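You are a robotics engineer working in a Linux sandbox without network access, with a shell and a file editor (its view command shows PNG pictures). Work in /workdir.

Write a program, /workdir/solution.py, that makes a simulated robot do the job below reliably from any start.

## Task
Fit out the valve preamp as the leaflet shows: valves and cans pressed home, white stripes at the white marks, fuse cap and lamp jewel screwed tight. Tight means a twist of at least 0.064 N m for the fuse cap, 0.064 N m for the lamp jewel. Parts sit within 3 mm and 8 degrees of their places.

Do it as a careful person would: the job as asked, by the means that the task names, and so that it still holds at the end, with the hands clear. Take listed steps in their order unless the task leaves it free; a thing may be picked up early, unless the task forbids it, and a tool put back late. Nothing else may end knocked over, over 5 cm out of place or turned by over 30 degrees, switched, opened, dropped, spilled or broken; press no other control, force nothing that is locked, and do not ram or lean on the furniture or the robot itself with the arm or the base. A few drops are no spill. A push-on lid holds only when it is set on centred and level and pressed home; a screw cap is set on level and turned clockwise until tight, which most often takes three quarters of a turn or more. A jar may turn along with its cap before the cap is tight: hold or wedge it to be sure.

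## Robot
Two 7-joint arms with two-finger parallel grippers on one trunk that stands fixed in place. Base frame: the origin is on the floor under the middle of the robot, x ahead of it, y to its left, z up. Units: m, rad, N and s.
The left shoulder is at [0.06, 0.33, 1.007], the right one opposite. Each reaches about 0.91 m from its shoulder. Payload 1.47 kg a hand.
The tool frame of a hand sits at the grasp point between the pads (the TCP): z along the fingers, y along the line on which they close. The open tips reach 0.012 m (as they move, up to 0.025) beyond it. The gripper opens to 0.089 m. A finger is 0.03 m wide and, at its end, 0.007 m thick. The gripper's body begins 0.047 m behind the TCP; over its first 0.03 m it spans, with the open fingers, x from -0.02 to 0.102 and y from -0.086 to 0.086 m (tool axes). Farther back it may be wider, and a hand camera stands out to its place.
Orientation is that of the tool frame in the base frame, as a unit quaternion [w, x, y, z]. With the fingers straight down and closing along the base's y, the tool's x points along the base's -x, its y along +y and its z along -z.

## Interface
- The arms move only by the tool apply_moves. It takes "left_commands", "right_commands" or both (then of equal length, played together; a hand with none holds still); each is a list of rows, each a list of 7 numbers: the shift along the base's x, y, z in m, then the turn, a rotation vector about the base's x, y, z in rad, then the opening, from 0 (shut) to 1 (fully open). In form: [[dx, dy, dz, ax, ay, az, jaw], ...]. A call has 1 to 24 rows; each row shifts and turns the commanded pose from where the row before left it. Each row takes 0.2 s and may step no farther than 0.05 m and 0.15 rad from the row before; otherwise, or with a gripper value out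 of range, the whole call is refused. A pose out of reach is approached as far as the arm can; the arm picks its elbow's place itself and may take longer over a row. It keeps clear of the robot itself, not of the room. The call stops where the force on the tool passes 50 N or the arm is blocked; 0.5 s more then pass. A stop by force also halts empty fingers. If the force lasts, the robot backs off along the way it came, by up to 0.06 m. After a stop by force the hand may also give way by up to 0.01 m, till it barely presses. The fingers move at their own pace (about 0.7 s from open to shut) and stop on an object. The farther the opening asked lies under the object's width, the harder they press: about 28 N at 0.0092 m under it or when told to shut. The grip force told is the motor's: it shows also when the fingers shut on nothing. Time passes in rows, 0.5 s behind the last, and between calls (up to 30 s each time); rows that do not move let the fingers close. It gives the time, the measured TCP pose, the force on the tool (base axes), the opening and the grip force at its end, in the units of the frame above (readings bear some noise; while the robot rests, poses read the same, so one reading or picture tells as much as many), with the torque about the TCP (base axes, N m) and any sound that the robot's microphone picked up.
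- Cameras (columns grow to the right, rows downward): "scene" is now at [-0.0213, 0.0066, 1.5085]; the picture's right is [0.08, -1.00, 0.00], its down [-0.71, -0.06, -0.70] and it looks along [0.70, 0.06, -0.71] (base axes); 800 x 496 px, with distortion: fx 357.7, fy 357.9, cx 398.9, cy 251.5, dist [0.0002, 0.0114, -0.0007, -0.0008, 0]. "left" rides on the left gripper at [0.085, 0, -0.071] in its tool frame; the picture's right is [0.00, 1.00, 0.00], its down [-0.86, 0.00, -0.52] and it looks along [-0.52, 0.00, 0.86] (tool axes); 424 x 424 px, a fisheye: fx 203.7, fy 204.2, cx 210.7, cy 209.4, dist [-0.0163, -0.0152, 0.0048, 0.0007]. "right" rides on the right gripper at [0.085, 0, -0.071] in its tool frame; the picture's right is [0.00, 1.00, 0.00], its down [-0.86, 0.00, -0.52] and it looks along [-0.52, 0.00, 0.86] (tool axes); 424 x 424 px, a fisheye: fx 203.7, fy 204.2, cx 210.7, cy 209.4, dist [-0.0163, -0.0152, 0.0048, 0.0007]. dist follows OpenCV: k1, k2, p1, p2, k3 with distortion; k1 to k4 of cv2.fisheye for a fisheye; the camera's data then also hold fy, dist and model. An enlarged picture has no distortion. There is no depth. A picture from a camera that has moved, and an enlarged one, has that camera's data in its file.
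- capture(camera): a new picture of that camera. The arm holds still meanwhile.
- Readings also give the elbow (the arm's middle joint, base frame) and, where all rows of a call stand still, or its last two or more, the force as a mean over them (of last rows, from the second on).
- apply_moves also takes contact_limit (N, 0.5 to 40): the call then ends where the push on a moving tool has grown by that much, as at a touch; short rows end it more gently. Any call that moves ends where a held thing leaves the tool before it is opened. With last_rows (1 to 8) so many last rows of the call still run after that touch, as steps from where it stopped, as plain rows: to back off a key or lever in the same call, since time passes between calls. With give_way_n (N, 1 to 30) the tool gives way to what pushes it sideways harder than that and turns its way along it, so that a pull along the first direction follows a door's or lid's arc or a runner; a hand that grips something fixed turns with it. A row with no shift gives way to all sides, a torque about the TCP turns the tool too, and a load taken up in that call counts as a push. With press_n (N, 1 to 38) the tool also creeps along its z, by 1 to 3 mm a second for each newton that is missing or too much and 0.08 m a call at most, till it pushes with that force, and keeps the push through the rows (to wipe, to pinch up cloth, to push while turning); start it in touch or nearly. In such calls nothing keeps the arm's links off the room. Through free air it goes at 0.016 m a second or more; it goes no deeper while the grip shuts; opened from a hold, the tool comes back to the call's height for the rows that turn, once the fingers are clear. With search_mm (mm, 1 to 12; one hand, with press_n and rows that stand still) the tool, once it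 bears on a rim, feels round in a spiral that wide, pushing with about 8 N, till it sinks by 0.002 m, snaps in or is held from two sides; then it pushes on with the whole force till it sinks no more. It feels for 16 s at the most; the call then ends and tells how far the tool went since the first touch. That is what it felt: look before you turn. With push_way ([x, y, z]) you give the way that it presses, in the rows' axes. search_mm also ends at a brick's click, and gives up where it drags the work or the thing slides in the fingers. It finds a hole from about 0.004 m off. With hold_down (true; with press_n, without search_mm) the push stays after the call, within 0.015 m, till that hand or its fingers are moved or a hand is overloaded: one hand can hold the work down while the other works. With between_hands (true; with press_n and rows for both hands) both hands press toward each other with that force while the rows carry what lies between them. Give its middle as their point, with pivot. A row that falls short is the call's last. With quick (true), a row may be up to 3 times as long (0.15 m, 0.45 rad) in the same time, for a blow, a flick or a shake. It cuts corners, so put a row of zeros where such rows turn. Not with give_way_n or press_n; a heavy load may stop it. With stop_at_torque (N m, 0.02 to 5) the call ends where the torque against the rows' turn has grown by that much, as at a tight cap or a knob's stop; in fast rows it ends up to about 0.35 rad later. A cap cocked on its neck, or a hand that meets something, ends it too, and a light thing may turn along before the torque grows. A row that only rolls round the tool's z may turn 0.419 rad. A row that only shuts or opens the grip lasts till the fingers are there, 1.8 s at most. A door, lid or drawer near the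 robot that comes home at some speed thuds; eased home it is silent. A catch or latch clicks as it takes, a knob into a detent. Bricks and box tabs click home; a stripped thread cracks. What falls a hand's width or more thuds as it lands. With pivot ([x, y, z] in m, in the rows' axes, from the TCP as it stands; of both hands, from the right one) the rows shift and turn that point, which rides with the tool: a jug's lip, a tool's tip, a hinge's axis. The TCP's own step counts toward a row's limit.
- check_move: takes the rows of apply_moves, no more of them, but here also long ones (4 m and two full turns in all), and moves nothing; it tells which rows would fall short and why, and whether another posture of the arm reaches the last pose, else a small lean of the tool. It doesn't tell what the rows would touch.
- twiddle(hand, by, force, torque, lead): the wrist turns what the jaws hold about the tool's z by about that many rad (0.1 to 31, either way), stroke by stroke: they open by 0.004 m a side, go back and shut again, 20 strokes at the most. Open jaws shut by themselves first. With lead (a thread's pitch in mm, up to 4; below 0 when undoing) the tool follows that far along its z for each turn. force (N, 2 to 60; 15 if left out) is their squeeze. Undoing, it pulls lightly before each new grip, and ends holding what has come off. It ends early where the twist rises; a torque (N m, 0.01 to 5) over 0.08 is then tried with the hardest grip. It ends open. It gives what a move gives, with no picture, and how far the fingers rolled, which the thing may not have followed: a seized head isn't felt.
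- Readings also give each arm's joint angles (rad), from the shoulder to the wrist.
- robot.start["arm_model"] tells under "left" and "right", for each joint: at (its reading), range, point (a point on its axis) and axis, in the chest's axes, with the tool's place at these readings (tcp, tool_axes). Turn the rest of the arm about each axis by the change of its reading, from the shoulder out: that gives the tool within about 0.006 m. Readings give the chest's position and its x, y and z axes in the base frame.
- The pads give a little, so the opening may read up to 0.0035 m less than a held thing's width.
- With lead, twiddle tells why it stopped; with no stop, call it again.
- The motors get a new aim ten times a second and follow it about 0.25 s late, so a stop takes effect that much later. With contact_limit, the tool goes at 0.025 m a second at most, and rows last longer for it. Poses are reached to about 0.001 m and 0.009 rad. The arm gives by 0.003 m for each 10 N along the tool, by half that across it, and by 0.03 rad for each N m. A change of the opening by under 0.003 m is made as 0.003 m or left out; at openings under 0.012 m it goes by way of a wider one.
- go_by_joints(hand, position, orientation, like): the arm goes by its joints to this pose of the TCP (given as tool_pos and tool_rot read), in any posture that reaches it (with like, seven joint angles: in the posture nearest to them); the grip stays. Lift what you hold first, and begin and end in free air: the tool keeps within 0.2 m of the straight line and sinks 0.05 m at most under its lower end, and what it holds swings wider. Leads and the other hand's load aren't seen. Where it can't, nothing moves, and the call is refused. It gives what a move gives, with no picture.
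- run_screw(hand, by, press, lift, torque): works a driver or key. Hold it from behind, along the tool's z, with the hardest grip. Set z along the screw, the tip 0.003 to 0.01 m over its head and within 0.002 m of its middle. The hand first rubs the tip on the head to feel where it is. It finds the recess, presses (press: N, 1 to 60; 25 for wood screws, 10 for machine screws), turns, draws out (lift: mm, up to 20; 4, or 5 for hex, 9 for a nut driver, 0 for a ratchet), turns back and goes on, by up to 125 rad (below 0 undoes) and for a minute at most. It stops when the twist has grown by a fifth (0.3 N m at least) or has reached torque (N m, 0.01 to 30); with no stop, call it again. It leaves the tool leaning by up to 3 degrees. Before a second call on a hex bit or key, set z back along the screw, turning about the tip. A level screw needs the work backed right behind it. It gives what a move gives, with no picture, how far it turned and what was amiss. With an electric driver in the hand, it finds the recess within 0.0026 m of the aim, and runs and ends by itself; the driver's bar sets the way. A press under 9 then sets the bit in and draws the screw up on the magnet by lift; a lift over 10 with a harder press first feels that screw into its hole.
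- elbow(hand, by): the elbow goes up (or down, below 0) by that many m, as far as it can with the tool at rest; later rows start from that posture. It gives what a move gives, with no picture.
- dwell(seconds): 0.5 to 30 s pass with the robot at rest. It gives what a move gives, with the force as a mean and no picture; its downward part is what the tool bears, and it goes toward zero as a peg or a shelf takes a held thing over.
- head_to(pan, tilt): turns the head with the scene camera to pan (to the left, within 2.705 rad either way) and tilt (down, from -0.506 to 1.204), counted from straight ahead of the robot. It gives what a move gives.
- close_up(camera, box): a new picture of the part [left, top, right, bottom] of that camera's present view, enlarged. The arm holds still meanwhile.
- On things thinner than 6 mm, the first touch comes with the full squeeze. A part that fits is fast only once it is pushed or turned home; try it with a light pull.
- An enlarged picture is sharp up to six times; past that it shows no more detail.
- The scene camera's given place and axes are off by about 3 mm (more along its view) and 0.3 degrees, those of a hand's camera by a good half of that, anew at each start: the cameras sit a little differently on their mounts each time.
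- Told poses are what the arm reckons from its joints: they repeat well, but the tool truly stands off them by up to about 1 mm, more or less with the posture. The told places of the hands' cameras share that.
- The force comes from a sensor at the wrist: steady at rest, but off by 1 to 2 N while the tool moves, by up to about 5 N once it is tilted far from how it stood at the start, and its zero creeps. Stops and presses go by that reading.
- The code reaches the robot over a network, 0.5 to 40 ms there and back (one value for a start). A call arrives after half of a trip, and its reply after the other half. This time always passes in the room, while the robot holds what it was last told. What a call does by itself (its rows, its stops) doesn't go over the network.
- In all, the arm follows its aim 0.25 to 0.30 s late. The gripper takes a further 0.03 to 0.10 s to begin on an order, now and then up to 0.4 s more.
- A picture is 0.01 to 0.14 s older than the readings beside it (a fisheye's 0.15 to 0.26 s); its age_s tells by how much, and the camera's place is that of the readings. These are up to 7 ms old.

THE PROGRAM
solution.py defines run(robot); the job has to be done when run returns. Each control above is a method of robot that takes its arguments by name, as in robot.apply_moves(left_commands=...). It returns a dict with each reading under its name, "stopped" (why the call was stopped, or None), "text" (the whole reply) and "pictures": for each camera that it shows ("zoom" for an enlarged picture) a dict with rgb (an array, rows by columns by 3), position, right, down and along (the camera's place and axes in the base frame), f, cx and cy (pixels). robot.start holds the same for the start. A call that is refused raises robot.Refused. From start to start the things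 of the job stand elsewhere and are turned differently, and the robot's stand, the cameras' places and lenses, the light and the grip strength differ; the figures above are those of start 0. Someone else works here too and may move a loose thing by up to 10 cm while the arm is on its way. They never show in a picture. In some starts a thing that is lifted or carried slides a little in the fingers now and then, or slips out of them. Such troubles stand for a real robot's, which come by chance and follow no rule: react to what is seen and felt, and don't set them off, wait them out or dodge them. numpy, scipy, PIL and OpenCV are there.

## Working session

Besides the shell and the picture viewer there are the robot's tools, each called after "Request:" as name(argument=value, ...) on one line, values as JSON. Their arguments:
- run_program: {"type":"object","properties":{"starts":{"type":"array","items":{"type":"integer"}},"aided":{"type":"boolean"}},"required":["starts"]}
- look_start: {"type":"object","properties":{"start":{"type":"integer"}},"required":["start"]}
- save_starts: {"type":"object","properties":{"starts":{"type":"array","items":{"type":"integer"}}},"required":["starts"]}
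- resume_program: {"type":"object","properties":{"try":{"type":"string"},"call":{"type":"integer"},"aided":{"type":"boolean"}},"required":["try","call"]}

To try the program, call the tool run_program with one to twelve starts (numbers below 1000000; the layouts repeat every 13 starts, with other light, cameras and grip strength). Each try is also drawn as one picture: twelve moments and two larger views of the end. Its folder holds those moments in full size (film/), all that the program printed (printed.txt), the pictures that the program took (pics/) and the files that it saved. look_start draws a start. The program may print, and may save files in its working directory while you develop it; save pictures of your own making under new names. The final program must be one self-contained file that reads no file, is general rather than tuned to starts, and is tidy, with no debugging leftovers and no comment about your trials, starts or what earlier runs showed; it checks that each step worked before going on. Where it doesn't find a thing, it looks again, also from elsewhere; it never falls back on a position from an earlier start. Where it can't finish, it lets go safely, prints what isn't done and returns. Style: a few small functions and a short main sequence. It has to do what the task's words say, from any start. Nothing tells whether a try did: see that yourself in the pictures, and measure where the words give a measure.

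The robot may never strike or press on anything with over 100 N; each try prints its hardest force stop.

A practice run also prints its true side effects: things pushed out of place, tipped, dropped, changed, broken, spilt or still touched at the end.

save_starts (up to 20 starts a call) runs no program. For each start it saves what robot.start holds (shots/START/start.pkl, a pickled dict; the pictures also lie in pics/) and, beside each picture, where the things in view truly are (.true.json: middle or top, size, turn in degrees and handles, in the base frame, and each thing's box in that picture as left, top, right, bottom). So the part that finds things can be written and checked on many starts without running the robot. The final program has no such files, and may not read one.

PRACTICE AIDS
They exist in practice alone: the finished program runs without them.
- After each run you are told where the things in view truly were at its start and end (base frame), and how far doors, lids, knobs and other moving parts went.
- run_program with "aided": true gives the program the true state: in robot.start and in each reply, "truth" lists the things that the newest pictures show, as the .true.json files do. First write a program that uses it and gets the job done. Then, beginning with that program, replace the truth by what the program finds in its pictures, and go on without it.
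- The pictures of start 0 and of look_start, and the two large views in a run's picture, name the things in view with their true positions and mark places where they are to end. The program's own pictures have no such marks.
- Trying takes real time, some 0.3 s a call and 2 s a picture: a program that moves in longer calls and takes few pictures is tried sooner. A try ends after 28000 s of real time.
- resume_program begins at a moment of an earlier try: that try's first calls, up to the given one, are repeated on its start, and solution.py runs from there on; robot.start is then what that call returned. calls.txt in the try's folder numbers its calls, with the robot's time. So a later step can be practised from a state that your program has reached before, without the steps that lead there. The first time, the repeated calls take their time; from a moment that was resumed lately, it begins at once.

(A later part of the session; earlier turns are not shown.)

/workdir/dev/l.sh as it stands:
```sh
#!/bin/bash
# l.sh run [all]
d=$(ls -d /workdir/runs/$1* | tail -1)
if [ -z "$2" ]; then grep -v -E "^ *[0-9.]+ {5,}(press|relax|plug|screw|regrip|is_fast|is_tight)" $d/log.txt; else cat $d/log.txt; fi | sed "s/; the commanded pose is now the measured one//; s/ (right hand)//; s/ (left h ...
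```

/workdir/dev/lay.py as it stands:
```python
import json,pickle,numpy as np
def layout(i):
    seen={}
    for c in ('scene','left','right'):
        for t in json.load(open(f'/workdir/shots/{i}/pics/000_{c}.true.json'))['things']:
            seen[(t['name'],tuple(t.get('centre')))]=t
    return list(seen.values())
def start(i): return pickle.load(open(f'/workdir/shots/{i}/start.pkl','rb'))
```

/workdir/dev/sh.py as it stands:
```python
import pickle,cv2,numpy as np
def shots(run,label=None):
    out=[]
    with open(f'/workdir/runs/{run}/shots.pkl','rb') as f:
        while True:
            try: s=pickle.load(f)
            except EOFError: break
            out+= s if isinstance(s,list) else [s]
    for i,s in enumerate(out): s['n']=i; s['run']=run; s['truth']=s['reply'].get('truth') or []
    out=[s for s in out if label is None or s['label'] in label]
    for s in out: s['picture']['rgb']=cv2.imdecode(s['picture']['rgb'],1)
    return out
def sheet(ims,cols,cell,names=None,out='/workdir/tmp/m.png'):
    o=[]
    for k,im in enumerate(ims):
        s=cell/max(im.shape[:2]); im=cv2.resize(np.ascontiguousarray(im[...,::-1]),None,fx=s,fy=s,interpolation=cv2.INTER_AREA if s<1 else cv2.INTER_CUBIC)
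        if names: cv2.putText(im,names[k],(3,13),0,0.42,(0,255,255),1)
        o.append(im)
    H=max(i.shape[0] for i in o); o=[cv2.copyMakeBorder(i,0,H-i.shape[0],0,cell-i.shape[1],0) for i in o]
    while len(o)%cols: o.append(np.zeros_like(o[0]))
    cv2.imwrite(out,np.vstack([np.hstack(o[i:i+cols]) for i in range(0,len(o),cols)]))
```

```bash
cd /workdir; python3 dev/an.py 027 | cut -c1-200 | head -120
```

```text
##### 027_start43
[valve V2 call 210]  277.1 held [-0.9 -2.4 0.3] score 0.40 w 0.0208 ('TRUE', ([0.2, 0.6, 0.6]), 'tilt', 0, 'yaw-amp', -54)
[valve V1 call 249]  318.7 held [-1.6 -2.8 -0. ] score 0.32 w 0.0208 ('TRUE', ([-0.7, 0.4, 1.5]), 'tilt', 1, 'yaw-amp', -47)
[valve V1 call 249]  322.7 !! straightened
[valve V1 call 249]  323.7 held [ 0.2 0.6 -0.2] score 0.32 w 0.0208 ('TRUE', ([1.7, 0.4, 4.3]), 'tilt', 1, 'yaw-amp', -47)
[yellow can call 332]  416.6 held [0.4 1.3 0.4] score 0.72 w 0.0304 ('TRUE', ([ 1.1, -0.1, 1. ]), 'tilt', 0, 'yaw-amp', 64)
[lamp jewel call 443]  615.5 STOP screw_down/regrip stopped in row 10 (right hand): the force on the tool passed its limit [0.7424, -0.0905, 0.8228] [0.9, 0.0, -0.2] [0.01, 0.06, 0.09] 0.0332
[lamp jewel call 443]  671.6 !! lamp jewel: it does not run down its thread and get tight
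[lamp jewel call 443]  680.0 held [1. 0. 0.] score 0.57 w 0.02 ('TRUE', ([ 1. , -0.6, 9. ]), 'tilt', 2, 'yaw-amp', 43)
[lamp jewel call 443]  690.5 !! Trouble: it has been put back
[fuse cap call 680]  946.7 STOP fit/screw stopped in row 1 (right hand): the force on the tool changed by as muc [0.7291, -0.1454, 0.8433] [1.8, 0.1, 0.9] [0.0, 0.04, 0.02] 0.0212
low: rectifier:take:0.36 output valve:take:0.28 valve V2:take:0.38 valve V1:take:0.30 valve V1:held:0.32 valve V1:held:0.32 lamp jewel:seat:0.37 lamp jewel:seat:0.37
##### 027_start44
[valve V2 call 277]  360.7 held [-1. -1.5 -0.2] score 0.33 w 0.0208 ('TRUE', ([0.3, 0.1, 0.8]), 'tilt', 1, 'yaw-amp', 2)
[valve V1 call 318]  401.9 held [-0.4 -1.5 0.2] score 0.45 w 0.0208 ('TRUE', ([ 0.6, -0.8, 0.5]), 'tilt', 0, 'yaw-amp', 3)
[red can call 357]  445.5 held [ 1.4 1.1 -0.2] score 0.62 w 0.03 ('TRUE', ([ 1.3, -0.8, 0.3]), 'tilt', 0, 'yaw-amp', 27)
[lamp jewel call 510]  634.8 STOP fit/screw stopped in row 1 (right hand): the force on the tool changed by as muc [0.734, -0.0905, 0.8367] [-0.2, -0.3, -0.1] [0.01, -0.01, 0.05] 0.0208
low: rectifier:take:0.39 output valve:take:0.37 output valve:take:0.37 output valve:take:0.39 valve V3:take:0.33 valve V2:held:0.33
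##### 027_start45
[output valve call 109]  189.8 held [ 0.6 -1.5 0.1] score 0.52 w 0.0437 ('TRUE', ([ 0.5, -0.2, -0.5]), 'tilt', 0, 'yaw-amp', 0)
[valve V1 call 262]  319.0 held [-1.5 -1.7 1.2] score 0.29 w 0.0206 ('TRUE', ([0.3, 0.1, 1. ]), 'tilt', 0, 'yaw-amp', -6)
[valve V1 call 262]  321.7 !! straightened
[valve V1 call 262]  322.7 held [ 1. 2.4 -0.8] score 0.27 w 0.0206 ('TRUE', ([1.6, 0. , 2.5]), 'tilt', 1, 'yaw-amp', -6)
[lamp jewel call 455]  595.3 STOP screw_down/regrip stopped in row 3 (right hand): the force on the tool passed its limit [0.7769, -0.0884, 0.823] [-0.4, -0.1, 1.0] [-0.01, -0.04, -0.05] 0.0333
[lamp jewel call 455]  627.7 !! lamp jewel: it does not run down its thread and get tight
[lamp jewel call 455]  642.4 held [6. 0. 0.] score 0.51 w 0.0199 ('TRUE', ([ 2.6, -0.3, 10.7]), 'tilt', 0, 'yaw-amp', -29)
[lamp jewel call 455]  643.3 !! straightened
[lamp jewel call 455]  654.5 !! Trouble: it has been put back
low: output valve:take:0.39 valve V2:held:0.31 valve V1:take:0.37 valve V1:held:0.29 valve V1:held:0.27 lamp jewel:seat:0.39
##### 027_start46
[rectifier call 8]  104.6 held [-1.1 -0.7 -2.5] score 0.46 w 0.0288 ('TRUE', ([-0.3, -0.3, -2.1]), 'tilt', 0, 'yaw-amp', 0)
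[output valve call 103]  179.5 held [ 0.1 0.9 -0.1] score 0.51 w 0.0432 ('TRUE', ([0.7, 0. , 0.1]), 'tilt', 0, 'yaw-amp', -3)
[blue can call 368]  440.9 held [-2.4 -3.5 -6.9] score 0.42 w 0.03 ('TRUE', ([1.2, 0.2, 0.4]), 'tilt', 0, 'yaw-amp', 32)
[blue can call 368]  444.0 !! straightened
[blue can call 368]  445.0 held [-0.5 -1.2 -0. ] score 0.37 w 0.03 ('TRUE', ([ 4.9, -0.1, 4.2]), 'tilt', 7, 'yaw-amp', 32)
[blue can call 368]  451.1 STOP fit/plug stopped in row 2 (right hand): the force on the tool changed by as muc [0.7459, 0.0272, 0.9011] [0.1, -0.3, -1.3] [0.07, -0.08, 0.04] 0.0295
[lamp jewel call 471]  556.0 REFUSED go_by_joints it found no way there; nothing moved
[fuse cap call 568]  746.4 STOP fit/screw stopped in row 1 (right hand): the force on the tool changed by as muc [0.7395, -0.0941, 0.8442] [0.1, -0.2, -2.0] [0.03, -0.19, 0.03] 0.0216
low: rectifier:take:0.37 rectifier:take:0.34 output valve:take:0.32 valve V3:take:0.31 valve V3:take:0.39 valve V3:held:0.37 valve V1:held:0.28 red can:seat:0.39 blue can:held:0.37
##### 027_start47
[output valve call 107]  265.5 held [-0.1 0.3 1.1] score 0.56 w 0.0432 ('TRUE', ([-0. , -1.7, 0.1]), 'tilt', 0, 'yaw-amp', -1)
[valve V3 call 234]  309.5 held [-1.4 -1.2 -5.2] score 0.27 w 0.0209 ('TRUE', ([-1. , -1.4, -0.7]), 'tilt', 0, 'yaw-amp', 21)
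[valve V3 call 234]  312.3 !! straightened
[valve V3 call 234]  313.4 held [-1.8 -3.9 -5.7] score 0.26 w 0.0209 ('TRUE', ([ 1.1, -0.9, 1.3]), 'tilt', 5, 'yaw-amp', 21)
[valve V3 call 234]  316.2 !! straightened
[valve V3 call 234]  317.2 held [ 1.6 3.4 12.1] score 0.29 w 0.0209 ('TRUE', ([ 3.6, -1.8, 5.2]), 'tilt', 11, 'yaw-amp', 20)
[valve V3 call 234]  320.4 !! straightened
[valve V2 call 282]  364.0 held [-0.4 -0.9 1.5] score 0.31 w 0.0209 ('TRUE', ([ 0.7, -1.8, 1.3]), 'tilt', 0, 'yaw-amp', 23)
[valve V1 call 325]  405.4 held [-0.4 -2.2 1.3] score 0.33 w 0.0204 ('TRUE', ([ 0.4, -0.7, 0.6]), 'tilt', 0, 'yaw-amp', 13)
[red can call 365]  459.1 STOP fit/plug stopped in row 3 (right hand): the force on the tool changed by as muc [0.7676, 0.0915, 0.8505] [0.2, 1.3, -0.5] [-0.12, 0.0, -0.07] 0.03
[lamp jewel call 527]  639.0 STOP fit/screw stopped in row 1 (right hand): the force on the tool changed by as muc [0.754, -0.0834, 0.8357] [0.0, 0.9, -0.3] [-0.1, 0.0, -0.08] 0.0204
[fuse cap call 693]  882.3 STOP fit/screw stopped in row 1 (right hand): the force on the tool changed by as muc [0.751, -0.1425, 0.8424] [-0.3, 0.8, -0.3] [-0.07, -0.02, -0.08] 0.0216
low: rectifier:held:0.35 output valve:take:0.37 output valve:take:0.39 valve V3:take:0.28 valve V3:held:0.27 valve V3:held:0.26 valve V3:held:0.29 valve V2:held:0.31 valve V1:held:0.33
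##### 027_start48
[rectifier call 9]  107.5 held [ 2.4 -6.3 2.7] score 0.28 w 0.0288 ('TRUE', ([ 0.4, -0.5, -0.4]), 'tilt', 0, 'yaw-amp', -2)
[rectifier call 9]  110.9 !! straightened
[rectifier call 9]  111.9 held [-1.2 6.1 -3.6] score 0.44 w 0.0288 ('TRUE', ([-2.3, -1.1, 5.4]), 'tilt', 3, 'yaw-amp', -2)
[rectifier call 9]  115.5 !! straightened
[output valve call 113]  197.4 held [-1.4 0.1 -1.5] score 0.41 w 0.0435 ('TRUE', ([-0.3, -0.8, 0.6]), 'tilt', 0, 'yaw-amp', 0)
[valve V3 call 185]  243.5 held [0.5 1.4 0.3] score 0.30 w 0.0209 ('TRUE', ([ 0.6, -0.7, 1.2]), 'tilt', 0, 'yaw-amp', -48)
[valve V2 call 225]  286.4 held [ -1.8 -1.8 -11.7] score 0.23 w 0.0204 ('TRUE', ([-0. , -0.5, 0.5]), 'tilt', 1, 'yaw-amp', -58)
[valve V2 call 225]  290.4 !! straightened
[valve V2 call 225]  291.4 held [ 1. 10.1 13.7] score 0.25 w 0.0204 ('TRUE', ([ 2.9, -0.7, 2.7]), 'tilt', 12, 'yaw-amp', -58)
[valve V2 call 225]  294.5 !! straightened
[valve V2 call 225]  295.5 held [-1.2 -8. -0.9] score 0.33 w 0.0204 ('TRUE', ([-1.7, -0.5, -7.6]), 'tilt', 2, 'yaw-amp', -58)
[valve V2 call 225]  297.8 !! straightened
[valve V1 call 270]  336.3 held [ 2.6 5.3 -9.2] score 0.23 w 0.0209 ('TRUE', ([-0.1, -0.3, -0.3]), 'tilt', 0, 'yaw-amp', -47)
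[valve V1 call 270]  340.1 !! straightened
[valve V1 call 270]  341.1 held [-1.8 -6.2 9.5] score 0.33 w 0.0209 ('TRUE', ([-0.5, -0.6, -6. ]), 'tilt', 9, 'yaw-amp', -47)
[valve V1 call 270]  344.1 !! straightened
[red can call 315]  388.4 held [-1. -1.8 -2.5] score 0.44 w 0.03 ('TRUE', ([-0.9, -1.1, 0.1]), 'tilt', 0, 'yaw-amp', 50)
[yellow can call 356]  443.9 held [-1. -2.3 -1.3] score 0.44 w 0.0295 ('TRUE', ([-1.3, -1. , -0.3]), 'tilt', 0, 'yaw-amp', 105)
[blue can call 404]  485.1 held [-2.7 -3.8 -6.9] score 0.47 w 0.0295 ('TRUE', ([-0.5, -0.9, -0. ]), 'tilt', 0, 'yaw-amp', -32)
[blue can call 404]  488.9 !! straightened
[blue can call 404]  489.9 held [2.4 4.1 7.7] score 0.48 w 0.0295 ('TRUE', ([ 3.3, -1.1, 4.1]), 'tilt', 7, 'yaw-amp', -32)
[blue can call 404]  493.2 !! straightened
[blue can call 404]  494.2 held [-2.4 -3.3 -6.1] score 0.46 w 0.0295 ('TRUE', ([-0.7, -0.4, 0.3]), 'tilt', 1, 'yaw-amp', -32)
[blue can call 404]  497.4 !! straightened
[blue can call 404]  501.2 STOP fit/plug stopped in row 2 (right hand): the force on the tool changed by as muc [0.7709, -0.0003, 0.8938] [-0.2, -0.2, -0.6] [0.03, -0.05, 0.01] 0.0295
[fuse cap call 664]  848.7 STOP fit/screw stopped in row 1 (right hand): the force on the tool changed by as muc [0.7685, -0.1218, 0.8417] [0.3, -1.0, 0.5] [0.12, 0.09, 0.06] 0.022
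low: rectifier:held:0.28 rectifier:held:0.27 output valve:take:0.35 valve V3:take:0.32 valve V3:held:0.30 valve V2:held:0.23 valve V2:held:0.25 valve V2:held:0.33 valve V1:take:0.36 valve V1:held:0.23
##### 027_start49
[output valve call 108]  191.8 held [ 0.1 -1.3 -0.3] score 0.59 w 0.0435 ('TRUE', ([-0.2, 0.6, -0.4]), 'tilt', 0, 'yaw-amp', 1)
[valve V2 call 216]  277.6 held [ 0.5 1.6 -0.3] score 0.57 w 0.0208 ('TRUE', ([ 0.2, -0.1, 1. ]), 'tilt', 0, 'yaw-amp', -34)
[yellow can call 336]  422.7 STOP fit/plug stopped in row 3 (right hand): the force on the tool changed by as muc [0.7979, 0.0232, 0.8502] [-0.2, 0.5, -0.2] [-0.06, -0.01, -0.06] 0.0295
[fuse cap call 564]  751.4 STOP fit/screw stopped in row 1 (right hand): the force on the tool changed by as muc [0.8131, -0.1553, 0.8454] [0.1, 0.9, 0.4] [-0.04, -0.04, -0.06] 0.0215
low: output valve:take:0.35 yellow can:seat:0.36
##### 027_start50
[output valve call 103]  179.6 held [ -8.6 10.7 -15.7] score 0.35 w 0.0428 ('TRUE', ([-0.7, -1.1, -1. ]), 'tilt', 5, 'yaw-amp', 2)
[output valve call 103]  182.9 !! straightened
[output valve call 103]  184.0 held [ 8.7 -7.2 13.4] score 0.33 w 0.0428 ('TRUE', ([14.3, -0.5, -8.6]), 'tilt', 17, 'yaw-amp', 1)
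[output valve call 103]  188.0 !! straightened
[output valve call 103]  189.0 held [ 1.8 -5.2 -2.9] score 0.32 w 0.0428 ('TRUE', ([ 1.5, -0.9, -2.7]), 'tilt', 6, 'yaw-amp', 2)
[output valve call 103]  191.6 !! straightened
[output valve call 103]  202.3 !! output valve: it does not go home
[output valve call 103]  206.0 held [-1.3 7.8 6.3] score 0.35 w 0.0428 ('TRUE', ([ 1.4, -0.7, 2.6]), 'tilt', 8, 'yaw-amp', 2)
[output valve call 103]  209.2 !! straightened
[output valve call 103]  210.2 held [ 6.5 6. 14.7] score 0.36 w 0.0428 ('TRUE', ([ 0.4, -0.7, -4.9]), 'tilt', 5, 'yaw-amp', 2)
[output valve call 103]  213.7 !! straightened
[output valve call 103]  214.7 held [-3.1 -2.7 -2.6] score 0.35 w 0.0424 ('TRUE', ([-12.4, -0.6, -9. ]), 'tilt', 16, 'yaw-amp', 3)
[output valve call 103]  236.3 !! output valve: it does not go home
[output valve call 103]  240.9 held [ -8.2 -5.1 -13.9] score 0.36 w 0.0424 ('TRUE', ([-12.9, -0.3, -8.4]), 'tilt', 17, 'yaw-amp', 3)
[output valve call 103]  244.2 !! straightened
[output valve call 103]  245.2 held [ 6. 7. 11.4] score 0.36 w 0.0424 ('TRUE', ([-0. , -0.9, -3.6]), 'tilt', 5, 'yaw-amp', 3)
[output valve call 103]  247.9 !! straightened
[output valve call 103]  248.9 held [ -6.8 -5.1 -16. ] score 0.38 w 0.0424 ('TRUE', ([-10.9, -0.5, -9.8]), 'tilt', 14, 'yaw-amp', 3)
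[output valve call 103]  251.4 !! straightened
[output valve call 103]  264.9 STOP plug/press stopped in row 1 (left hand): the arm was blocked; the commanded pose [0.8798, 0.0835, 0.8735] [-1.1, 0.6, 2.9] [0.18, 0.2, -0.02] 0.0424
[output valve call 103]  272.5 !! output valve: it does not go home
[output valve call 103]  275.5 held [ 0.2 -4.1 2.7] score 0.33 w 0.0424 ('TRUE', ([ 1.6, -1.6, -6. ]), 'tilt', 8, 'yaw-amp', 3)
[output valve call 103]  278.5 !! straightened
[output valve call 103]  279.5 held [0.1 0.1 0.3] score 0.32 w 0.0424 ('TRUE', ([ 0.2, -1. , -2. ]), 'tilt', 7, 'yaw-amp', 3)
[output valve call 103]  293.7 !! output valve: it does not go home
[output valve call 103]  297.3 held [ 5. 10.9 16. ] score 0.32 w 0.0424 ('TRUE', ([ 0. , -1.1, -2.3]), 'tilt', 6, 'yaw-amp', 3)
[output valve call 103]  300.3 !! straightened
[output valve call 103]  301.4 held [ -8.2 -7.1 -17. ] score 0.37 w 0.0424 ('TRUE', ([-12.2, -1.1, -10.4]), 'tilt', 15, 'yaw-amp', 4)
[output valve call 103]  304.4 !! straightened
[output valve call 103]  305.4 held [0.4 0.4 0.3] score 0.33 w 0.0424 ('TRUE', ([ 1.3, -1.3, -3.3]), 'tilt', 6, 'yaw-amp', 3)
[output valve call 103]  322.5 STOP plug/press stopped in row 1 (left hand): the arm was blocked; the commanded pose [0.879, 0.0828, 0.8732] [-0.3, 0.6, 2.5] [0.16, 0.15, 0.0] 0.0424
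[output valve call 103]  329.4 !! output valve: it does not go home
```

```bash
cd /workdir; bash dev/l.sh 027_start50 all | awk '/== output/{p=1} p' | head -150
```

```text
 123.0 == output valve call 103
 128.7 survey amp [ 0.815 -0.0106 -1.8458] holder [ 0.6567 0.3073 -1.6494] [('red', [543.0, -61.0]), ('yellow', [714.0, -218.0]), ('blue', [649.0, -47.0]), ('lamp', [570.
 128.7 grip left [ 50. 1. -22.] 
 139.8 face_mark fit score 0.44 [1. 2.6] TRUE-is [-0.4 0.1 0. ] tilt 0 yaw -39.0
 139.8 stripe -130.5 ('TRUE', -129)
 139.8 sweep [-29. 26.] tilt 0
 146.0 take fit score 0.43 [-1.3 -0.4] TRUE-is [0.9 0.5 0. ] tilt 0 yaw -39.0
 151.4 take fit score 0.38 [-1.1 -0.5] TRUE-is [2. 1. 0.] tilt 0 yaw -39.0
 162.7 face_mark fit score 0.45 [ 2.6 -1.2] TRUE-is [-0.6 0.2 0. ] tilt 0 yaw -81.0
 162.7 stripe -170.7 ('TRUE', -171)
 166.8 take fit score 0.49 [-0.5 -0.1] TRUE-is [-0. 0.3 0. ] tilt 0 yaw -81.0
 172.1 take fit score 0.51 [-0.2 0.3] TRUE-is [ 0.1 -0. 0. ] tilt 0 yaw -81.0
 179.6 seat score 0.71 [0.5 0.2]
 179.6 held [ -8.6 10.7 -15.7] score 0.35 w 0.0428 ('TRUE', array([-0.7, -1.1, -1. ]), 'tilt', 5, 'yaw-amp', 2)
 182.9 !! straightened
 184.0 held [ 8.7 -7.2 13.4] score 0.33 w 0.0428 ('TRUE', array([14.3, -0.5, -8.6]), 'tilt', 17, 'yaw-amp', 1)
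 188.0 !! straightened
 189.0 held [ 1.8 -5.2 -2.9] score 0.32 w 0.0428 ('TRUE', array([ 1.5, -0.9, -2.7]), 'tilt', 6, 'yaw-amp', 2)
 191.6 !! straightened
 194.9 press z 883.6 [ 1.1 -0.9 -0.5] Mz 0.04 w 0.0428 az -24
 195.6 press z 881.4 [ 1.2 -0.8 -0.2] Mz 0.02 w 0.0428 az -24
 196.4 press z 879.9 [ 1.2 -0.6 0.2] Mz 0.0 w 0.0428 az -24
 197.1 press z 879.9 [ 0.8 -0.5 2.5] Mz -0.01 w 0.0428 az -24
 197.9 press z 879.8 [ 1.6 -0.6 4. ] Mz 0.0 w 0.0428 az -24
 198.6 press z 879.8 [-0.3 -0.2 6.5] Mz -0.02 w 0.0428 az -24
 199.3 press z 879.8 [-0.9 0. 8.9] Mz -0.03 w 0.0428 az -24
 200.1 press z 879.8 [-0.1 -0.3 10.8] Mz 0.0 w 0.0428 az -24
 200.8 press z 879.7 [-0.3 -0.6 12.9] Mz -0.02 w 0.0428 az -24
 201.6 relax z 876.0 [0.9 2.5 1. ] Mz 0.05 w 0.0428 az -25
 202.3 relax z 877.1 [1.5 0.8 0.9] Mz 0.0 w 0.0428 az -25
 202.3 !! output valve: it does not go home
 206.0 seat score 0.41 [ 0. -0.5]
 206.0 held [-1.3 7.8 6.3] score 0.35 w 0.0428 ('TRUE', array([ 1.4, -0.7, 2.6]), 'tilt', 8, 'yaw-amp', 2)
 209.2 !! straightened
 210.2 held [ 6.5 6. 14.7] score 0.36 w 0.0428 ('TRUE', array([ 0.4, -0.7, -4.9]), 'tilt', 5, 'yaw-amp', 2)
 213.7 !! straightened
 214.7 held [-3.1 -2.7 -2.6] score 0.35 w 0.0424 ('TRUE', array([-12.4, -0.6, -9. ]), 'tilt', 16, 'yaw-amp', 3)
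 221.4 press z 892.9 [ 0.9 -0.8 0.1] Mz 0.04 w 0.0424 az -25
 222.2 press z 890.3 [ 1.2 -0.4 -0.1] Mz -0.01 w 0.0424 az -25
 223.1 press z 888.7 [ 1.2 -0.6 0. ] Mz 0.0 w 0.0424 az -25
 224.0 press z 886.5 [ 0.9 -0.3 0.1] Mz -0.02 w 0.0424 az -24
 224.7 press z 883.9 [ 0.9 -0.7 -0.1] Mz 0.02 w 0.0424 az -25
 225.6 press z 881.8 [ 1.1 -0.7 0.1] Mz 0.02 w 0.0424 az -25
 226.3 press z 880.4 [ 0.9 -0.5 0. ] Mz 0.0 w 0.0424 az -25
 227.1 press z 877.6 [ 1.2 -0.7 0. ] Mz 0.01 w 0.0424 az -25
 227.8 press z 876.7 [ 1.1 -0.6 0.3] Mz 0.01 w 0.0424 az -25
 228.6 press z 873.9 [ 1. -0.5 -0.1] Mz 0.01 w 0.0424 az -25
 229.3 press z 872.2 [ 1. -0.5 0. ] Mz 0.01 w 0.0424 az -25
 230.2 press z 870.4 [ 0.7 -0.2 -0.2] Mz -0.01 w 0.0424 az -24
 231.0 press z 869.3 [ 1. -0.4 1.5] Mz 0.0 w 0.0424 az -25
 231.7 press z 869.2 [ 0.2 -0.4 4.1] Mz 0.0 w 0.0424 az -25
 232.5 press z 869.2 [ 1.4 -0.5 5.3] Mz 0.02 w 0.0424 az -25
 233.2 press z 869.2 [ 0. -0.8 8. ] Mz 0.0 w 0.0424 az -24
 234.0 press z 869.2 [ 1.8 -1. 9.8] Mz 0.01 w 0.0424 az -25
 234.7 press z 869.2 [-0.4 -0.6 12.6] Mz 0.01 w 0.0424 az -25
 235.6 relax z 864.5 [-0.5 0.2 0.9] Mz 0.01 w 0.0424 az -25
 236.3 relax z 867.0 [ 0.8 -0.1 0.3] Mz -0.02 w 0.0424 az -25
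 236.3 !! output valve: it does not go home
 240.9 seat score 0.73 [0.3 0.4]
 240.9 held [ -8.2 -5.1 -13.9] score 0.36 w 0.0424 ('TRUE', array([-12.9, -0.3, -8.4]), 'tilt', 17, 'yaw-amp', 3)
 244.2 !! straightened
 245.2 held [ 6. 7. 11.4] score 0.36 w 0.0424 ('TRUE', array([-0. , -0.9, -3.6]), 'tilt', 5, 'yaw-amp', 3)
 247.9 !! straightened
 248.9 held [ -6.8 -5.1 -16. ] score 0.38 w 0.0424 ('TRUE', array([-10.9, -0.5, -9.8]), 'tilt', 14, 'yaw-amp', 3)
 251.4 !! straightened
 255.3 press z 879.6 [1.6 1.3 3.8] Mz 0.04 w 0.0424 az -24
 256.1 press z 877.2 [2.3 2.6 4.4] Mz 0.0 w 0.0424 az -24
 256.9 press z 874.3 [1.9 3.6 4.6] Mz 0.01 w 0.0424 az -25
 257.6 press z 874.2 [-0.4 2.3 7.4] Mz 0.03 w 0.0424 az -24
 258.4 press z 874.2 [-0.9 1.1 9.6] Mz 0.05 w 0.0424 az -24
 259.2 press z 874.1 [ 0.5 0.1 11.7] Mz -0.02 w 0.0424 az -24
 259.9 press z 874.0 [ 0.3 -1.5 13.5] Mz -0.01 w 0.0424 az -24
 260.7 press z 874.0 [ 0.2 -2.5 15. ] Mz -0.03 w 0.0424 az -24
 261.4 press z 873.9 [ 0.5 -2.7 17.2] Mz -0.06 w 0.0424 az -24
 262.2 press z 873.9 [-0.3 -2.6 19.5] Mz -0.08 w 0.0424 az -24
 262.9 press z 873.7 [ 1.3 -3.5 22. ] Mz -0.09 w 0.0424 az -24
 263.7 press z 873.6 [-0.2 -2.3 24.4] Mz -0.09 w 0.0424 az -24
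 264.9 STOP plug/press stopped in row 1: the arm was blocked; the commanded pose [0.8798, 0.0835, 0.8735] [-1.1, 0.6, 2.9] [0.18, 0.2, -0.02] 0.0424
 264.9 press z 873.5 [-1.1 0.6 2.9] Mz -0.02 w 0.0424 az -24
 265.6 press z 873.7 [ 3.2 -1. 3.1] Mz -0.05 w 0.0424 az -25
 266.4 press z 873.7 [ 2.8 -0.9 4.6] Mz -0.06 w 0.0424 az -25
 267.1 press z 873.6 [ 1.9 -1.3 7.2] Mz -0.06 w 0.0424 az -25
 267.9 press z 873.6 [ 0.6 -0.9 9.5] Mz -0.07 w 0.0424 az -25
 268.6 press z 873.6 [ 1.5 -1.3 11.8] Mz -0.12 w 0.0424 az -25
 269.4 relax z 873.6 [ 7.2 -2.6 2.4] Mz -0.08 w 0.0424 az -25
 270.1 relax z 873.7 [ 3.4 -1.4 1.7] Mz -0.03 w 0.0424 az -25
 270.9 relax z 873.8 [ 3.5 -1.9 0.1] Mz -0.02 w 0.0424 az -24
 271.6 relax z 873.8 [ 3.7 -1.9 -0.7] Mz -0.03 w 0.0424 az -24
 272.5 relax z 873.9 [ 0.6 -2.2 -0.5] Mz -0.06 w 0.0424 az -24
 272.5 !! output valve: it does not go home
 275.5 seat score 0.67 [-0.2 0.2]
 275.5 held [ 0.2 -4.1 2.7] score 0.33 w 0.0424 ('TRUE', array([ 1.6, -1.6, -6. ]), 'tilt', 8, 'yaw-amp', 3)
 278.5 !! straightened
 279.5 held [0.1 0.1 0.3] score 0.32 w 0.0424 ('TRUE', array([ 0.2, -1. , -2. ]), 'tilt', 7, 'yaw-amp', 3)
 284.7 press z 881.3 [ 1. -0.7 0. ] Mz 0.04 w 0.0424 az -24
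 285.5 press z 881.1 [ 1. -0.7 2.5] Mz 0.02 w 0.0424 az -24
 286.2 press z 881.1 [ 0.4 -0.3 4.2] Mz -0.01 w 0.0424 az -24
 286.9 press z 881.3 [1.2 0.2 5.5] Mz 0.05 w 0.0424 az -24
 287.7 press z 881.2 [-0.6 -0.1 8.7] Mz 0.02 w 0.0424 az -24
 288.4 press z 881.2 [-1.2 0.1 10.8] Mz 0.02 w 0.0424 az -24
 289.2 press z 881.3 [-1.1 -0.7 12.5] Mz 0.01 w 0.0424 az -24
 289.9 relax z 875.2 [1.2 3.4 1. ] Mz 0.04 w 0.0424 az -25
 290.7 relax z 875.2 [ 2.8 2.9 -0.7] Mz 0.04 w 0.0424 az -25
 291.4 relax z 875.2 [ 1.5 1.9 -0.5] Mz 0.05 w 0.0424 az -25
 292.2 relax z 875.2 [ 1.6 2. -2. ] Mz 0.04 w 0.0424 az -25
 292.9 relax z 875.2 [ 1.2 1.7 -1.1] Mz 0.04 w 0.0424 az -25
 293.7 relax z 875.2 [ 0.8 1.9 -1.2] Mz 0.05 w 0.0424 az -25
 293.7 !! output valve: it does not go home
 297.3 seat score 0.53 [ 0.2 -0.3]
 297.3 held [ 5. 10.9 16. ] score 0.32 w 0.0424 ('TRUE', array([ 0. , -1.1, -2.3]), 'tilt', 6, 'yaw-amp', 3)
 300.3 !! straightened
 301.4 held [ -8.2 -7.1 -17. ] score 0.37 w 0.0424 ('TRUE', array([-12.2, -1.1, -10.4]), 'tilt', 15, 'yaw-amp', 4)
 304.4 !! straightened
 305.4 held [0.4 0.4 0.3] score 0.33 w 0.0424 ('TRUE', array([ 1.3, -1.3, -3.3]), 'tilt', 6, 'yaw-amp', 3)
 311.4 press z 879.8 [1.5 0.6 2.4] Mz 0.06 w 0.0424 az -25
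 312.2 press z 879.1 [2. 0.9 3.4] Mz 0.08 w 0.0424 az -25
 312.9 press z 878.1 [1. 2.6 5.1] Mz 0.0 w 0.0424 az -25
 313.7 press z 874.2 [1.5 3.3 4.3] Mz 0.04 w 0.0424 az -25
 314.4 press z 874.2 [0.5 1.5 6.5] Mz 0.04 w 0.0424 az -25
 315.2 press z 874.2 [0. 0.6 8.4] Mz 0.03 w 0.0424 az -24
 315.9 press z 874.1 [-0.8 -0.2 10.8] Mz 0.01 w 0.0424 az -24
 316.7 press z 874.1 [-1.6 -0.8 13.1] Mz 0.0 w 0.0424 az -24
 317.4 press z 873.9 [-0.7 -1.7 14.7] Mz -0.01 w 0.0424 az -24
 318.1 press z 873.9 [-1.4 -1.5 17.4] Mz -0.02 w 0.0424 az -24
 318.9 press z 873.8 [-0.1 -2.1 19.2] Mz -0.04 w 0.0424 az -24
 319.7 press z 873.7 [-0.5 -2.1 21.5] Mz -0.02 w 0.0424 az -24
 320.5 press z 873.6 [-0.3 -2.2 23.7] Mz -0.02 w 0.0424 az -24
 321.2 press z 873.3 [ 1.2 -3.5 25.1] Mz -0.04 w 0.0424 az -24
 322.5 STOP plug/press stopped in row 1: the arm was blocked; the commanded pose [0.879, 0.0828, 0.8732] [-0.3, 0.6, 2.5] [0.16, 0.15, 0.0] 0.0424
 322.5 press z 873.2 [-0.3 0.6 2.5] Mz 0.0 w 0.0424 az -24
 323.2 press z 873.2 [ 3.3 -1. 3.6] Mz -0.07 w 0.0424 az -25
 324.0 press z 873.2 [ 0.3 -0.3 6.5] Mz -0.07 w 0.0424 az -25
 324.7 press z 873.2 [ 0.9 -0.6 8.5] Mz -0.09 w 0.0424 az -25
 325.5 press z 873.2 [ 0. -0.2 10.9] Mz -0.1 w 0.0424 az -25
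 326.2 press z 873.1 [ 1.1 -1.3 12.7] Mz -0.11 w 0.0424 az -25
 327.0 relax z 873.1 [ 7. -2. 2.8] Mz -0.08 w 0.0424 az -25
 327.7 relax z 873.3 [ 4. -1.2 1.1] Mz -0.05 w 0.0424 az -25
 328.5 relax z 873.3 [ 3.7 -1.1 0.7] Mz -0.05 w 0.0424 az -24
 329.4 relax z 873.4 [ 1.2 -2. -1.5] Mz -0.02 w 0.0424 az -24
 329.4 !! output valve: it does not go home
 334.4 held [-4.2 6.3 -2.7] score 0.36 w 0.0424 ('TRUE', array([ 1.9, -1. , -3.5]), 'tilt', 8, 'yaw-amp', 27)
 337.3 !! straightened
 341.1 relax z 830.7 [ 1.8 -0.1 1. ] Mz 0.03 w 0.0424 az 1
 342.9 !! Trouble: it has been put back
 345.2 == output valve call 310
 350.1 survey amp [ 0.8148 -0.0106 -1.8455] holder [ 0.6565 0.3062 -1.658 ] [('red', [543.0, -61.0]), ('yellow', [714.0, -218.0]), ('blue', [649.0, -47.0]), ('lamp', [570
 350.1 grip left [ 55. 1. -27.] 
 359.6 face_mark fit score 0.02 [5. 6.4] TRUE-is [ 15.7 84.3 -22. ] tilt 85 yaw 79.0
 359.6 !! Trouble: it is not where it should be
 361.1 == output valve call 323
```

```bash
cd /workdir; cat dev/view.py dev/mont.py dev/env.py; python3 dev/view.py 027_start50 straighten/spot_held 5 300; ls runs/027_start50 | head
```

```text
import sys; sys.path.insert(0,'/workdir/dev')
from sh import *
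run,labels,cols,cell=sys.argv[1],sys.argv[2].split(','),int(sys.argv[3]),int(sys.argv[4])
ims=[];n=[]
for r in run.split(','):
  for s in shots(r,labels):
    if len(sys.argv)>5 and not any(k in (s.get('part') or '') for k in sys.argv[5].split(',')): continue
    ims.append(s['picture']['rgb']); n.append(f"{r[-2:]} {s['n']} {s['label']} {s.get('part')}")
sheet(ims,cols,cell,n)
import sys,glob,cv2,numpy as np,os
def mont(files,out,cols=4,cell=424,gain=1.0):
    ims=[]
    for f in files:
        im=cv2.imread(f); s=cell/max(im.shape[:2]); im=cv2.resize(im,None,fx=s,fy=s,interpolation=cv2.INTER_AREA if s<1 else cv2.INTER_CUBIC)
        im=np.clip(im*gain,0,255).astype(np.uint8)
        cv2.putText(im,os.path.basename(f)[:-4],(3,14),0,0.45,(0,255,255),1); ims.append(im)
    H=max(i.shape[0] for i in ims)
    ims=[cv2.copyMakeBorder(i,0,H-i.shape[0],0,cell-i.shape[1],0) for i in ims]
    while len(ims)%cols: ims.append(np.zeros_like(ims[0]))
    cv2.imwrite(out,np.vstack([np.hstack(ims[i:i+cols]) for i in range(0,len(ims),cols)]))
if __name__=='__main__':
    mont(sys.argv[4:],'tmp/m.png',int(sys.argv[1]),int(sys.argv[2]),float(sys.argv[3]))
import sys; sys.path.insert(0,'/workdir/dev')
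exec(''.join(open(f'/workdir/src/{n}.py').read() for n in ('a_base','b_see','b_find')))
from sh import *
from lay import *
np.set_printoptions(precision=2,suppress=True,linewidth=200)
def draw(p,D,K=2,col=(0,255,0),gain=1.6,im=None):
    if im is None: im=cv2.resize(np.clip(p['rgb']*float(gain),0,255).astype(np.uint8),None,fx=K,fy=K,interpolation=cv2.INTER_CUBIC)
    for a,b in (project(p,D)+.5)*K-.5:
        cv2.line(im,tuple((a*16).astype(int)),tuple(((a+(b-a)*.5)*16).astype(int)),col,1,cv2.LINE_AA,4)
    return im
PARTS={p.name:p for p in kit()}
TN={'rectifier':'rectifier valve','valve V1':'small valve','valve V2':'small valve','valve V3':'small valve','red can':'shield can','blue can':'shield can','yellow can':'shield can'}
def true_foot(s):
    T=[t for t in s['truth'] if t['name']==TN.get(s['part'],s['part'])]
    if not T: return None,None
    p=s['picture']; c=np.array(p['rgb'].shape[1::-1])/2
    t=min(T,key=lambda t:np.linalg.norm(project(p,t['centre'])-c))
    return np.array([*t['centre'][:2],t['foot_top_z'][0]]),t
calls.txt
film
film.png
log.txt
pics
printed.txt
shots.pkl
solution.py
```

```bash
cd /workdir; for s in 43 45 52; do echo "#### $s"; bash dev/l.sh 027_start$s all | awk '/== lamp/{p=1} /put back/{p=0} p' | grep -v "regrip z" | head -48 | cut -c1-150; done
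```

```text
#### 43
 515.2 == lamp jewel call 443
 519.4 survey amp [ 0.7954 -0.0385 -1.7354] holder [ 0.6346 0.2777 -2.0956] [('lamp', [527.0, -192.0]), ('fuse', [619.0, -76.0])]
 519.4 grip right [55. 17. 4.] 
 529.5 take fit score 0.77 [-2.8 1.5] TRUE-is [0.1 0. 0. ] tilt 0 yaw -85.0
 534.1 take fit score 0.75 [-0.2 0.1] TRUE-is [ 0.3 -0.1 0. ] tilt 0 yaw -85.0
 543.0 seat score 0.37 [-0.1 0.6]
 543.0 held [0.4 0. 0. ] score 0.74 w 0.0204 ('TRUE', array([ 0.5, -0.7, 0.4]), 'tilt', 0, 'yaw-amp', 0)
 546.8 screw z 836.8 [ 1.6 -0.1 1.7] Mz -0.02 w 0.0204 az 5
 547.6 press z 834.2 [2.8 0. 1.1] Mz -0.02 w 0.0204 az 5
 548.3 press z 834.2 [ 0.5 -0.6 4.1] Mz 0.0 w 0.0204 az 5
 549.8 relax z 834.3 [ 1.3 -0.2 -2.2] Mz 0.03 w 0.0204 az 5
 549.8 sweep [-16. 44.] tilt 55
 551.2 STOP screw/screw_down stopped in row 4: TORQUE; th [0.742, -0.085, 0.8345] [1.0, 0.0, -0.5] [-0.01, 0.05, -0.01] 0.02
 551.2 screw_down z 834.5 [ 1. 0. -0.5] Mz -0.01 w 0.02 az -5
 556.1 is_tight z 833.4 [ 1.2 -1. 0.1] Mz 0.05 w 0.0204 az 42
 556.9 is_tight z 833.5 [ 2.3 -1.2 0.7] Mz 0.04 w 0.0204 az 39
 557.6 is_tight z 833.6 [ 1.7 -1.3 0.2] Mz 0.04 w 0.0204 az 37
 558.4 is_tight z 833.5 [ 0.6 -1.9 0.6] Mz 0.05 w 0.0204 az 34
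 559.1 is_tight z 833.4 [ 0.9 -2.2 0.1] Mz 0.07 w 0.0204 az 31
 559.8 is_tight z 833.5 [ 1.6 -2.4 -0.2] Mz 0.0 w 0.0204 az 29
 560.6 is_tight z 833.6 [ 0.8 -3. -0.3] Mz -0.03 w 0.0204 az 26
 561.3 is_tight z 833.5 [ 1.3 -1.8 0.4] Mz -0.02 w 0.0204 az 24
 562.1 is_tight z 833.4 [ 1.3 -2. 0.1] Mz -0.03 w 0.0204 az 21
 562.8 is_tight z 833.4 [ 1.7 -2.3 0.4] Mz 0.07 w 0.0204 az 18
 563.6 is_tight z 833.1 [ 1. -2. -0.4] Mz -0.02 w 0.0204 az 16
 564.3 is_tight z 833.3 [ 1.4 -1.4 -0.3] Mz 0.02 w 0.0204 az 13
 565.0 is_tight z 833.2 [ 1.4 -0.8 -0.2] Mz 0.0 w 0.0204 az 11
 565.8 is_tight z 833.1 [ 0.9 -0.4 0.1] Mz -0.02 w 0.0204 az 8
 566.5 is_tight z 833.2 [ 1.4 -1. -0.4] Mz -0.01 w 0.0204 az 6
 567.3 is_tight z 833.2 [ 0.6 -0.2 0. ] Mz 0.01 w 0.0204 az 3
 568.0 is_tight z 833.2 [ 1.4 0.3 -0.2] Mz 0.01 w 0.0204 az 1
 568.8 is_tight z 833.1 [0.5 0.4 0.1] Mz 0.0 w 0.0204 az -2
 569.5 is_tight z 833.1 [0.8 0.4 0. ] Mz 0.04 w 0.0204 az -5
 570.2 is_tight z 833.0 [ 0.7 0.4 -0.1] Mz 0.02 w 0.0204 az -7
 571.0 is_tight z 833.1 [0.5 0.6 0. ] Mz -0.02 w 0.0204 az -10
 571.7 is_tight z 833.2 [1. 0.4 0. ] Mz -0.01 w 0.0204 az -13
 572.5 is_tight z 833.1 [0.9 0.5 0. ] Mz -0.01 w 0.0204 az -15
 573.6 is_tight z 833.1 [ 1. -0.1 0.1] Mz -0.04 w 0.0332 az -15
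 573.6 tight False
 579.8 screw_down z 836.9 [ 2.1 -0.6 5.7] Mz 0.01 w 0.0208 az -16
 580.5 screw_down z 836.9 [ 0.7 -0.6 3.6] Mz 0.02 w 0.0208 az -16
 587.8 screw_down z 833.3 [ 0.5 -0.7 3.5] Mz -0.03 w 0.0208 az -16
 588.5 screw_down z 833.3 [1.3 1.2 0.9] Mz -0.01 w 0.0208 az -16
 595.7 screw_down z 833.2 [0.1 1.3 2.8] Mz -0.03 w 0.02 az -15
 596.5 screw_down z 833.2 [0.9 2. 0.5] Mz -0.01 w 0.02 az -15
 603.1 screw_down z 831.8 [-2.2 -1.9 2.4] Mz -0.01 w 0.0208 az -15
 603.9 screw_down z 831.8 [-1.7 -1.2 0. ] Mz -0.01 w 0.0208 az -15
 612.0 screw_down z 832.3 [0. 2.4 1.2] Mz 0.03 w 0.02 az -15
#### 45
 513.0 == lamp jewel call 455
 516.6 survey amp [ 0.8152 -0.0271 -1.4375] holder [ 0.6777 0.2617 -1.3419] [('lamp', [572.0, -211.0]), ('fuse', [560.0, -32.0])]
 516.6 grip right [55. -2. 13.] 
 530.8 take fit score 0.77 [-2.3 -0.8] TRUE-is [ 0.2 -0.2 0. ] tilt 0 yaw -92.0
 535.3 take fit score 0.75 [ 0.3 -0.3] TRUE-is [-0.1 0.1 0. ] tilt 0 yaw -92.0
 543.1 seat score 0.39 [0.9 0.1]
 543.1 held [0. 0. 0.] score 0.77 w 0.0206 ('TRUE', array([-0.3, 0. , 0.2]), 'tilt', 0, 'yaw-amp', 6)
 547.3 screw z 835.5 [-0.5 0.3 0.2] Mz -0.05 w 0.0206 az 13
 548.0 press z 834.4 [-0.7 0.1 2.3] Mz -0.02 w 0.0206 az 13
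 548.8 press z 834.4 [-1.8 -0.2 4.8] Mz -0.03 w 0.0206 az 13
 550.3 relax z 834.4 [ 0.4 0.7 -2.6] Mz -0.04 w 0.0206 az 13
 551.8 relax z 834.4 [-1.2 -0.1 3.1] Mz -0.04 w 0.0206 az 13
 552.5 relax z 834.4 [-0.5 0.2 1.1] Mz -0.04 w 0.0206 az 13
 552.5 sweep [ 3. 58.] tilt 55
 553.6 STOP screw/screw_down stopped in row 3: TORQUE; th [0.7788, -0.0879, 0.8347] [-2.0, -2.1, 2.4] [-0.14, 0.02, -0.11] 0.0206
 553.6 screw_down z 834.7 [-2. -2.1 2.4] Mz -0.11 w 0.0206 az 11
 557.3 is_tight z 834.4 [-0.6 0.3 0.4] Mz -0.07 w 0.0206 az 56
 558.0 is_tight z 834.2 [-0.8 0.6 0.4] Mz -0.08 w 0.0206 az 53
 558.8 is_tight z 834.0 [-0.4 0.4 0.6] Mz -0.08 w 0.0206 az 50
 559.5 is_tight z 834.0 [-0.6 0.3 0.4] Mz -0.08 w 0.0206 az 48
 560.2 is_tight z 834.2 [-2.9 -1.4 1.1] Mz -0.07 w 0.0206 az 45
 561.0 is_tight z 834.1 [-0.6 0.6 0.5] Mz -0.08 w 0.0206 az 43
 561.7 is_tight z 834.2 [-0.8 0.2 0.5] Mz -0.06 w 0.0206 az 40
 562.5 is_tight z 834.2 [-0.8 0.1 0.2] Mz -0.07 w 0.0206 az 37
 563.2 is_tight z 833.9 [-0.8 1.5 0.3] Mz -0.04 w 0.0206 az 35
 563.9 is_tight z 833.8 [-1. 1.1 0.3] Mz -0.05 w 0.0206 az 32
 564.7 is_tight z 833.9 [-1.1 0.8 0.3] Mz -0.09 w 0.0206 az 30
 565.4 is_tight z 833.9 [-0.8 1.5 0.5] Mz -0.03 w 0.0206 az 27
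 566.1 is_tight z 834.0 [-0.4 1.2 0.4] Mz -0.04 w 0.0206 az 25
 566.9 is_tight z 833.8 [-1.1 0.7 0.6] Mz -0.04 w 0.0206 az 22
 567.6 is_tight z 833.8 [-0.9 1. 0.6] Mz -0.02 w 0.0206 az 19
 568.4 is_tight z 833.7 [-1.2 1.4 0.5] Mz -0.05 w 0.0206 az 17
 569.1 is_tight z 833.7 [-1.3 1.4 0.6] Mz -0.01 w 0.0206 az 14
 569.8 is_tight z 833.8 [-0.9 1.2 0.3] Mz -0.02 w 0.0206 az 12
 570.6 is_tight z 833.7 [-0.9 1. 0.3] Mz -0.02 w 0.0206 az 9
 571.3 is_tight z 833.6 [-2.7 0.8 0.4] Mz 0.0 w 0.0206 az 7
 572.0 is_tight z 833.5 [-1.4 0.4 0.3] Mz 0.03 w 0.0206 az 4
 573.0 is_tight z 834.6 [-0.8 0. 0.6] Mz -0.01 w 0.0329 az 4
 573.0 tight False
 579.2 screw_down z 833.8 [-5. -1.8 3.5] Mz -0.02 w 0.0199 az 4
 580.0 screw_down z 833.8 [-3.6 -1.3 1.3] Mz 0.0 w 0.0199 az 4
 587.6 screw_down z 833.8 [-1.7 1.5 0.7] Mz 0.0 w 0.0206 az 4
 588.4 screw_down z 833.8 [-0.4 1.7 0.6] Mz 0.0 w 0.0206 az 4
 594.0 STOP screw/screw_down stopped in row 7: TORQUE; th [0.7806, -0.0931, 0.8349] [-1.1, 2.1, 0.4] [-0.21, -0.01, -0.08] 0.0199
 594.0 screw_down z 834.9 [-1.1 2.1 0.4] Mz -0.08 w 0.0199 az 35
 595.3 STOP screw_down/regrip stopped in row 3: the force on the tool passed its limit [0.7769, -0.0884, 0.823] [-0.4, -0.1, 1.0] [-0.01, -0.04, -0.05
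 595.3 turns 0.52 False
 601.0 screw z 823.8 [-1.6 -7.6 1.8] Mz -0.1 w 0.0199 az 59
#### 52
 498.5 == lamp jewel call 439
 502.3 survey amp [ 0.7719 0.0111 -1.6319] holder [ 0.6742 0.2937 -2.0475] [('lamp', [592.0, -59.0]), ('fuse', [644.0, -83.0])]
 502.3 grip right [50. 22. 13.] 
 509.0 UNLIKE [ 0.49 -0.02 -0.17 2.52 -0.75 -0.01 0.78] [0.316, -0.024, 0.002, 2.52, -0.721, -0.01, 0.766]
 512.4 take fit score 0.77 [-1. 0.2] TRUE-is [ 0.4 -1. 0. ] tilt 0 yaw -52.0
 516.9 take fit score 0.76 [0.1 0.2] TRUE-is [ 0.4 -1.2 0. ] tilt 0 yaw -52.0
 522.7 seat score 0.43 [0.2 1. ]
 522.7 held [0.3 0. 0. ] score 0.71 w 0.0199 ('TRUE', array([ 0.9, -0.2, 0.7]), 'tilt', 0, 'yaw-amp', 34)
 526.5 screw z 835.8 [0.3 0.3 0.1] Mz -0.06 w 0.0199 az 13
 527.3 press z 835.0 [1. 0. 0.4] Mz -0.02 w 0.0199 az 13
 528.0 press z 835.0 [-1.3 -0.8 4.3] Mz -0.04 w 0.0199 az 13
 528.8 relax z 835.0 [ 3.8 1. -1.1] Mz -0.04 w 0.0199 az 13
 529.5 relax z 835.0 [ 1.2 0.2 -1.1] Mz -0.04 w 0.0199 az 13
 529.5 sweep [-7. 48.] tilt 50
 531.1 screw_down z 834.5 [-0.1 -1.4 1.9] Mz -0.02 w 0.0199 az -7
 532.7 screw_down z 834.5 [ 0.7 0.4 -3.5] Mz -0.05 w 0.0199 az -7
 538.9 screw_down z 835.7 [ 1.1 -0.9 2.9] Mz -0.05 w 0.0209 az -6
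 539.6 screw_down z 835.7 [ 1.5 -0.2 0.5] Mz -0.04 w 0.0209 az -6
 546.5 screw_down z 835.8 [-0.5 -0.5 4.9] Mz -0.04 w 0.0199 az -6
 547.3 screw_down z 835.8 [ 0.6 -0.1 2.8] Mz -0.03 w 0.0199 az -6
 553.4 screw_down z 833.7 [ 0.8 -0.5 2.4] Mz -0.04 w 0.0209 az -7
 555.0 screw_down z 833.7 [ 1.4 0.6 -4. ] Mz -0.03 w 0.0209 az -7
 561.5 screw_down z 834.5 [-1.6 -1.4 1.6] Mz -0.1 w 0.0199 az -6
 562.2 screw_down z 834.5 [-1.4 -0.3 0.3] Mz -0.1 w 0.0199 az -6
 568.5 screw_down z 836.0 [-0.5 -1.2 3.7] Mz -0.03 w 0.0209 az -7
 570.1 screw_down z 836.0 [ 0.5 -0.1 0.5] Mz -0.02 w 0.0209 az -7
 576.2 screw_down z 834.8 [ 0.2 -0.4 2.5] Mz -0.07 w 0.0199 az -6
 577.7 screw_down z 834.8 [ 1.4 0.8 -2.3] Mz -0.06 w 0.0199 az -6
 584.0 screw_down z 836.4 [-0.8 0.2 3.5] Mz -0.03 w 0.0209 az -7
 585.6 screw_down z 836.4 [-0.2 0.2 2.3] Mz -0.03 w 0.0209 az -7
 591.7 screw_down z 834.2 [0. 0.1 2.6] Mz -0.04 w 0.0199 az -7
 593.2 screw_down z 834.3 [ 0.6 0.9 -2.4] Mz -0.05 w 0.0199 az -7
 599.4 screw_down z 835.7 [ 0.4 -0.1 2.7] Mz -0.03 w 0.0209 az -7
 600.2 screw_down z 835.7 [1.6 0.5 0.2] Mz -0.02 w 0.0209 az -7
 606.5 screw_down z 835.0 [-2.1 -1.9 2.1] Mz -0.08 w 0.0199 az -7
 607.2 screw_down z 835.0 [-1.7 -1.2 -0.2] Mz -0.07 w 0.0199 az -7
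 613.9 screw_down z 836.5 [-1. 0.6 3.1] Mz -0.07 w 0.0209 az -7
 615.5 screw_down z 836.5 [0. 0.6 2.4] Mz -0.08 w 0.0209 az -7
 622.4 screw_down z 835.1 [-0.9 0.6 2.9] Mz -0.08 w 0.0199 az -7
 623.1 screw_down z 835.1 [0.5 0.9 0.7] Mz -0.07 w 0.0199 az -7
 629.5 screw_down z 834.3 [-0.3 -1.3 1.9] Mz -0.05 w 0.0209 az -7
 630.3 screw_down z 834.3 [-1.6 1. -0.2] Mz -0.03 w 0.0209 az -7
 636.6 screw_down z 835.1 [-0.7 0. 3.2] Mz -0.09 w 0.0199 az -7
 637.4 screw_down z 835.1 [-1.8 1.1 1.3] Mz -0.07 w 0.0199 az -7
 642.3 STOP screw/screw_down stopped in row 5: TORQUE; th [0.7274, -0.0474, 0.8358] [0.9, -1.7, 0.2] [-0.03, 0.03, -0.07] 0.0209
 642.3 screw_down z 835.8 [ 0.9 -1.7 0.2] Mz -0.07 w 0.0209 az 38
 645.2 is_tight z 836.1 [-0.1 0.1 -0.1] Mz -0.05 w 0.0204 az 46
 646.0 is_tight z 836.1 [-0.4 0.3 0.3] Mz -0.05 w 0.0204 az 43
```

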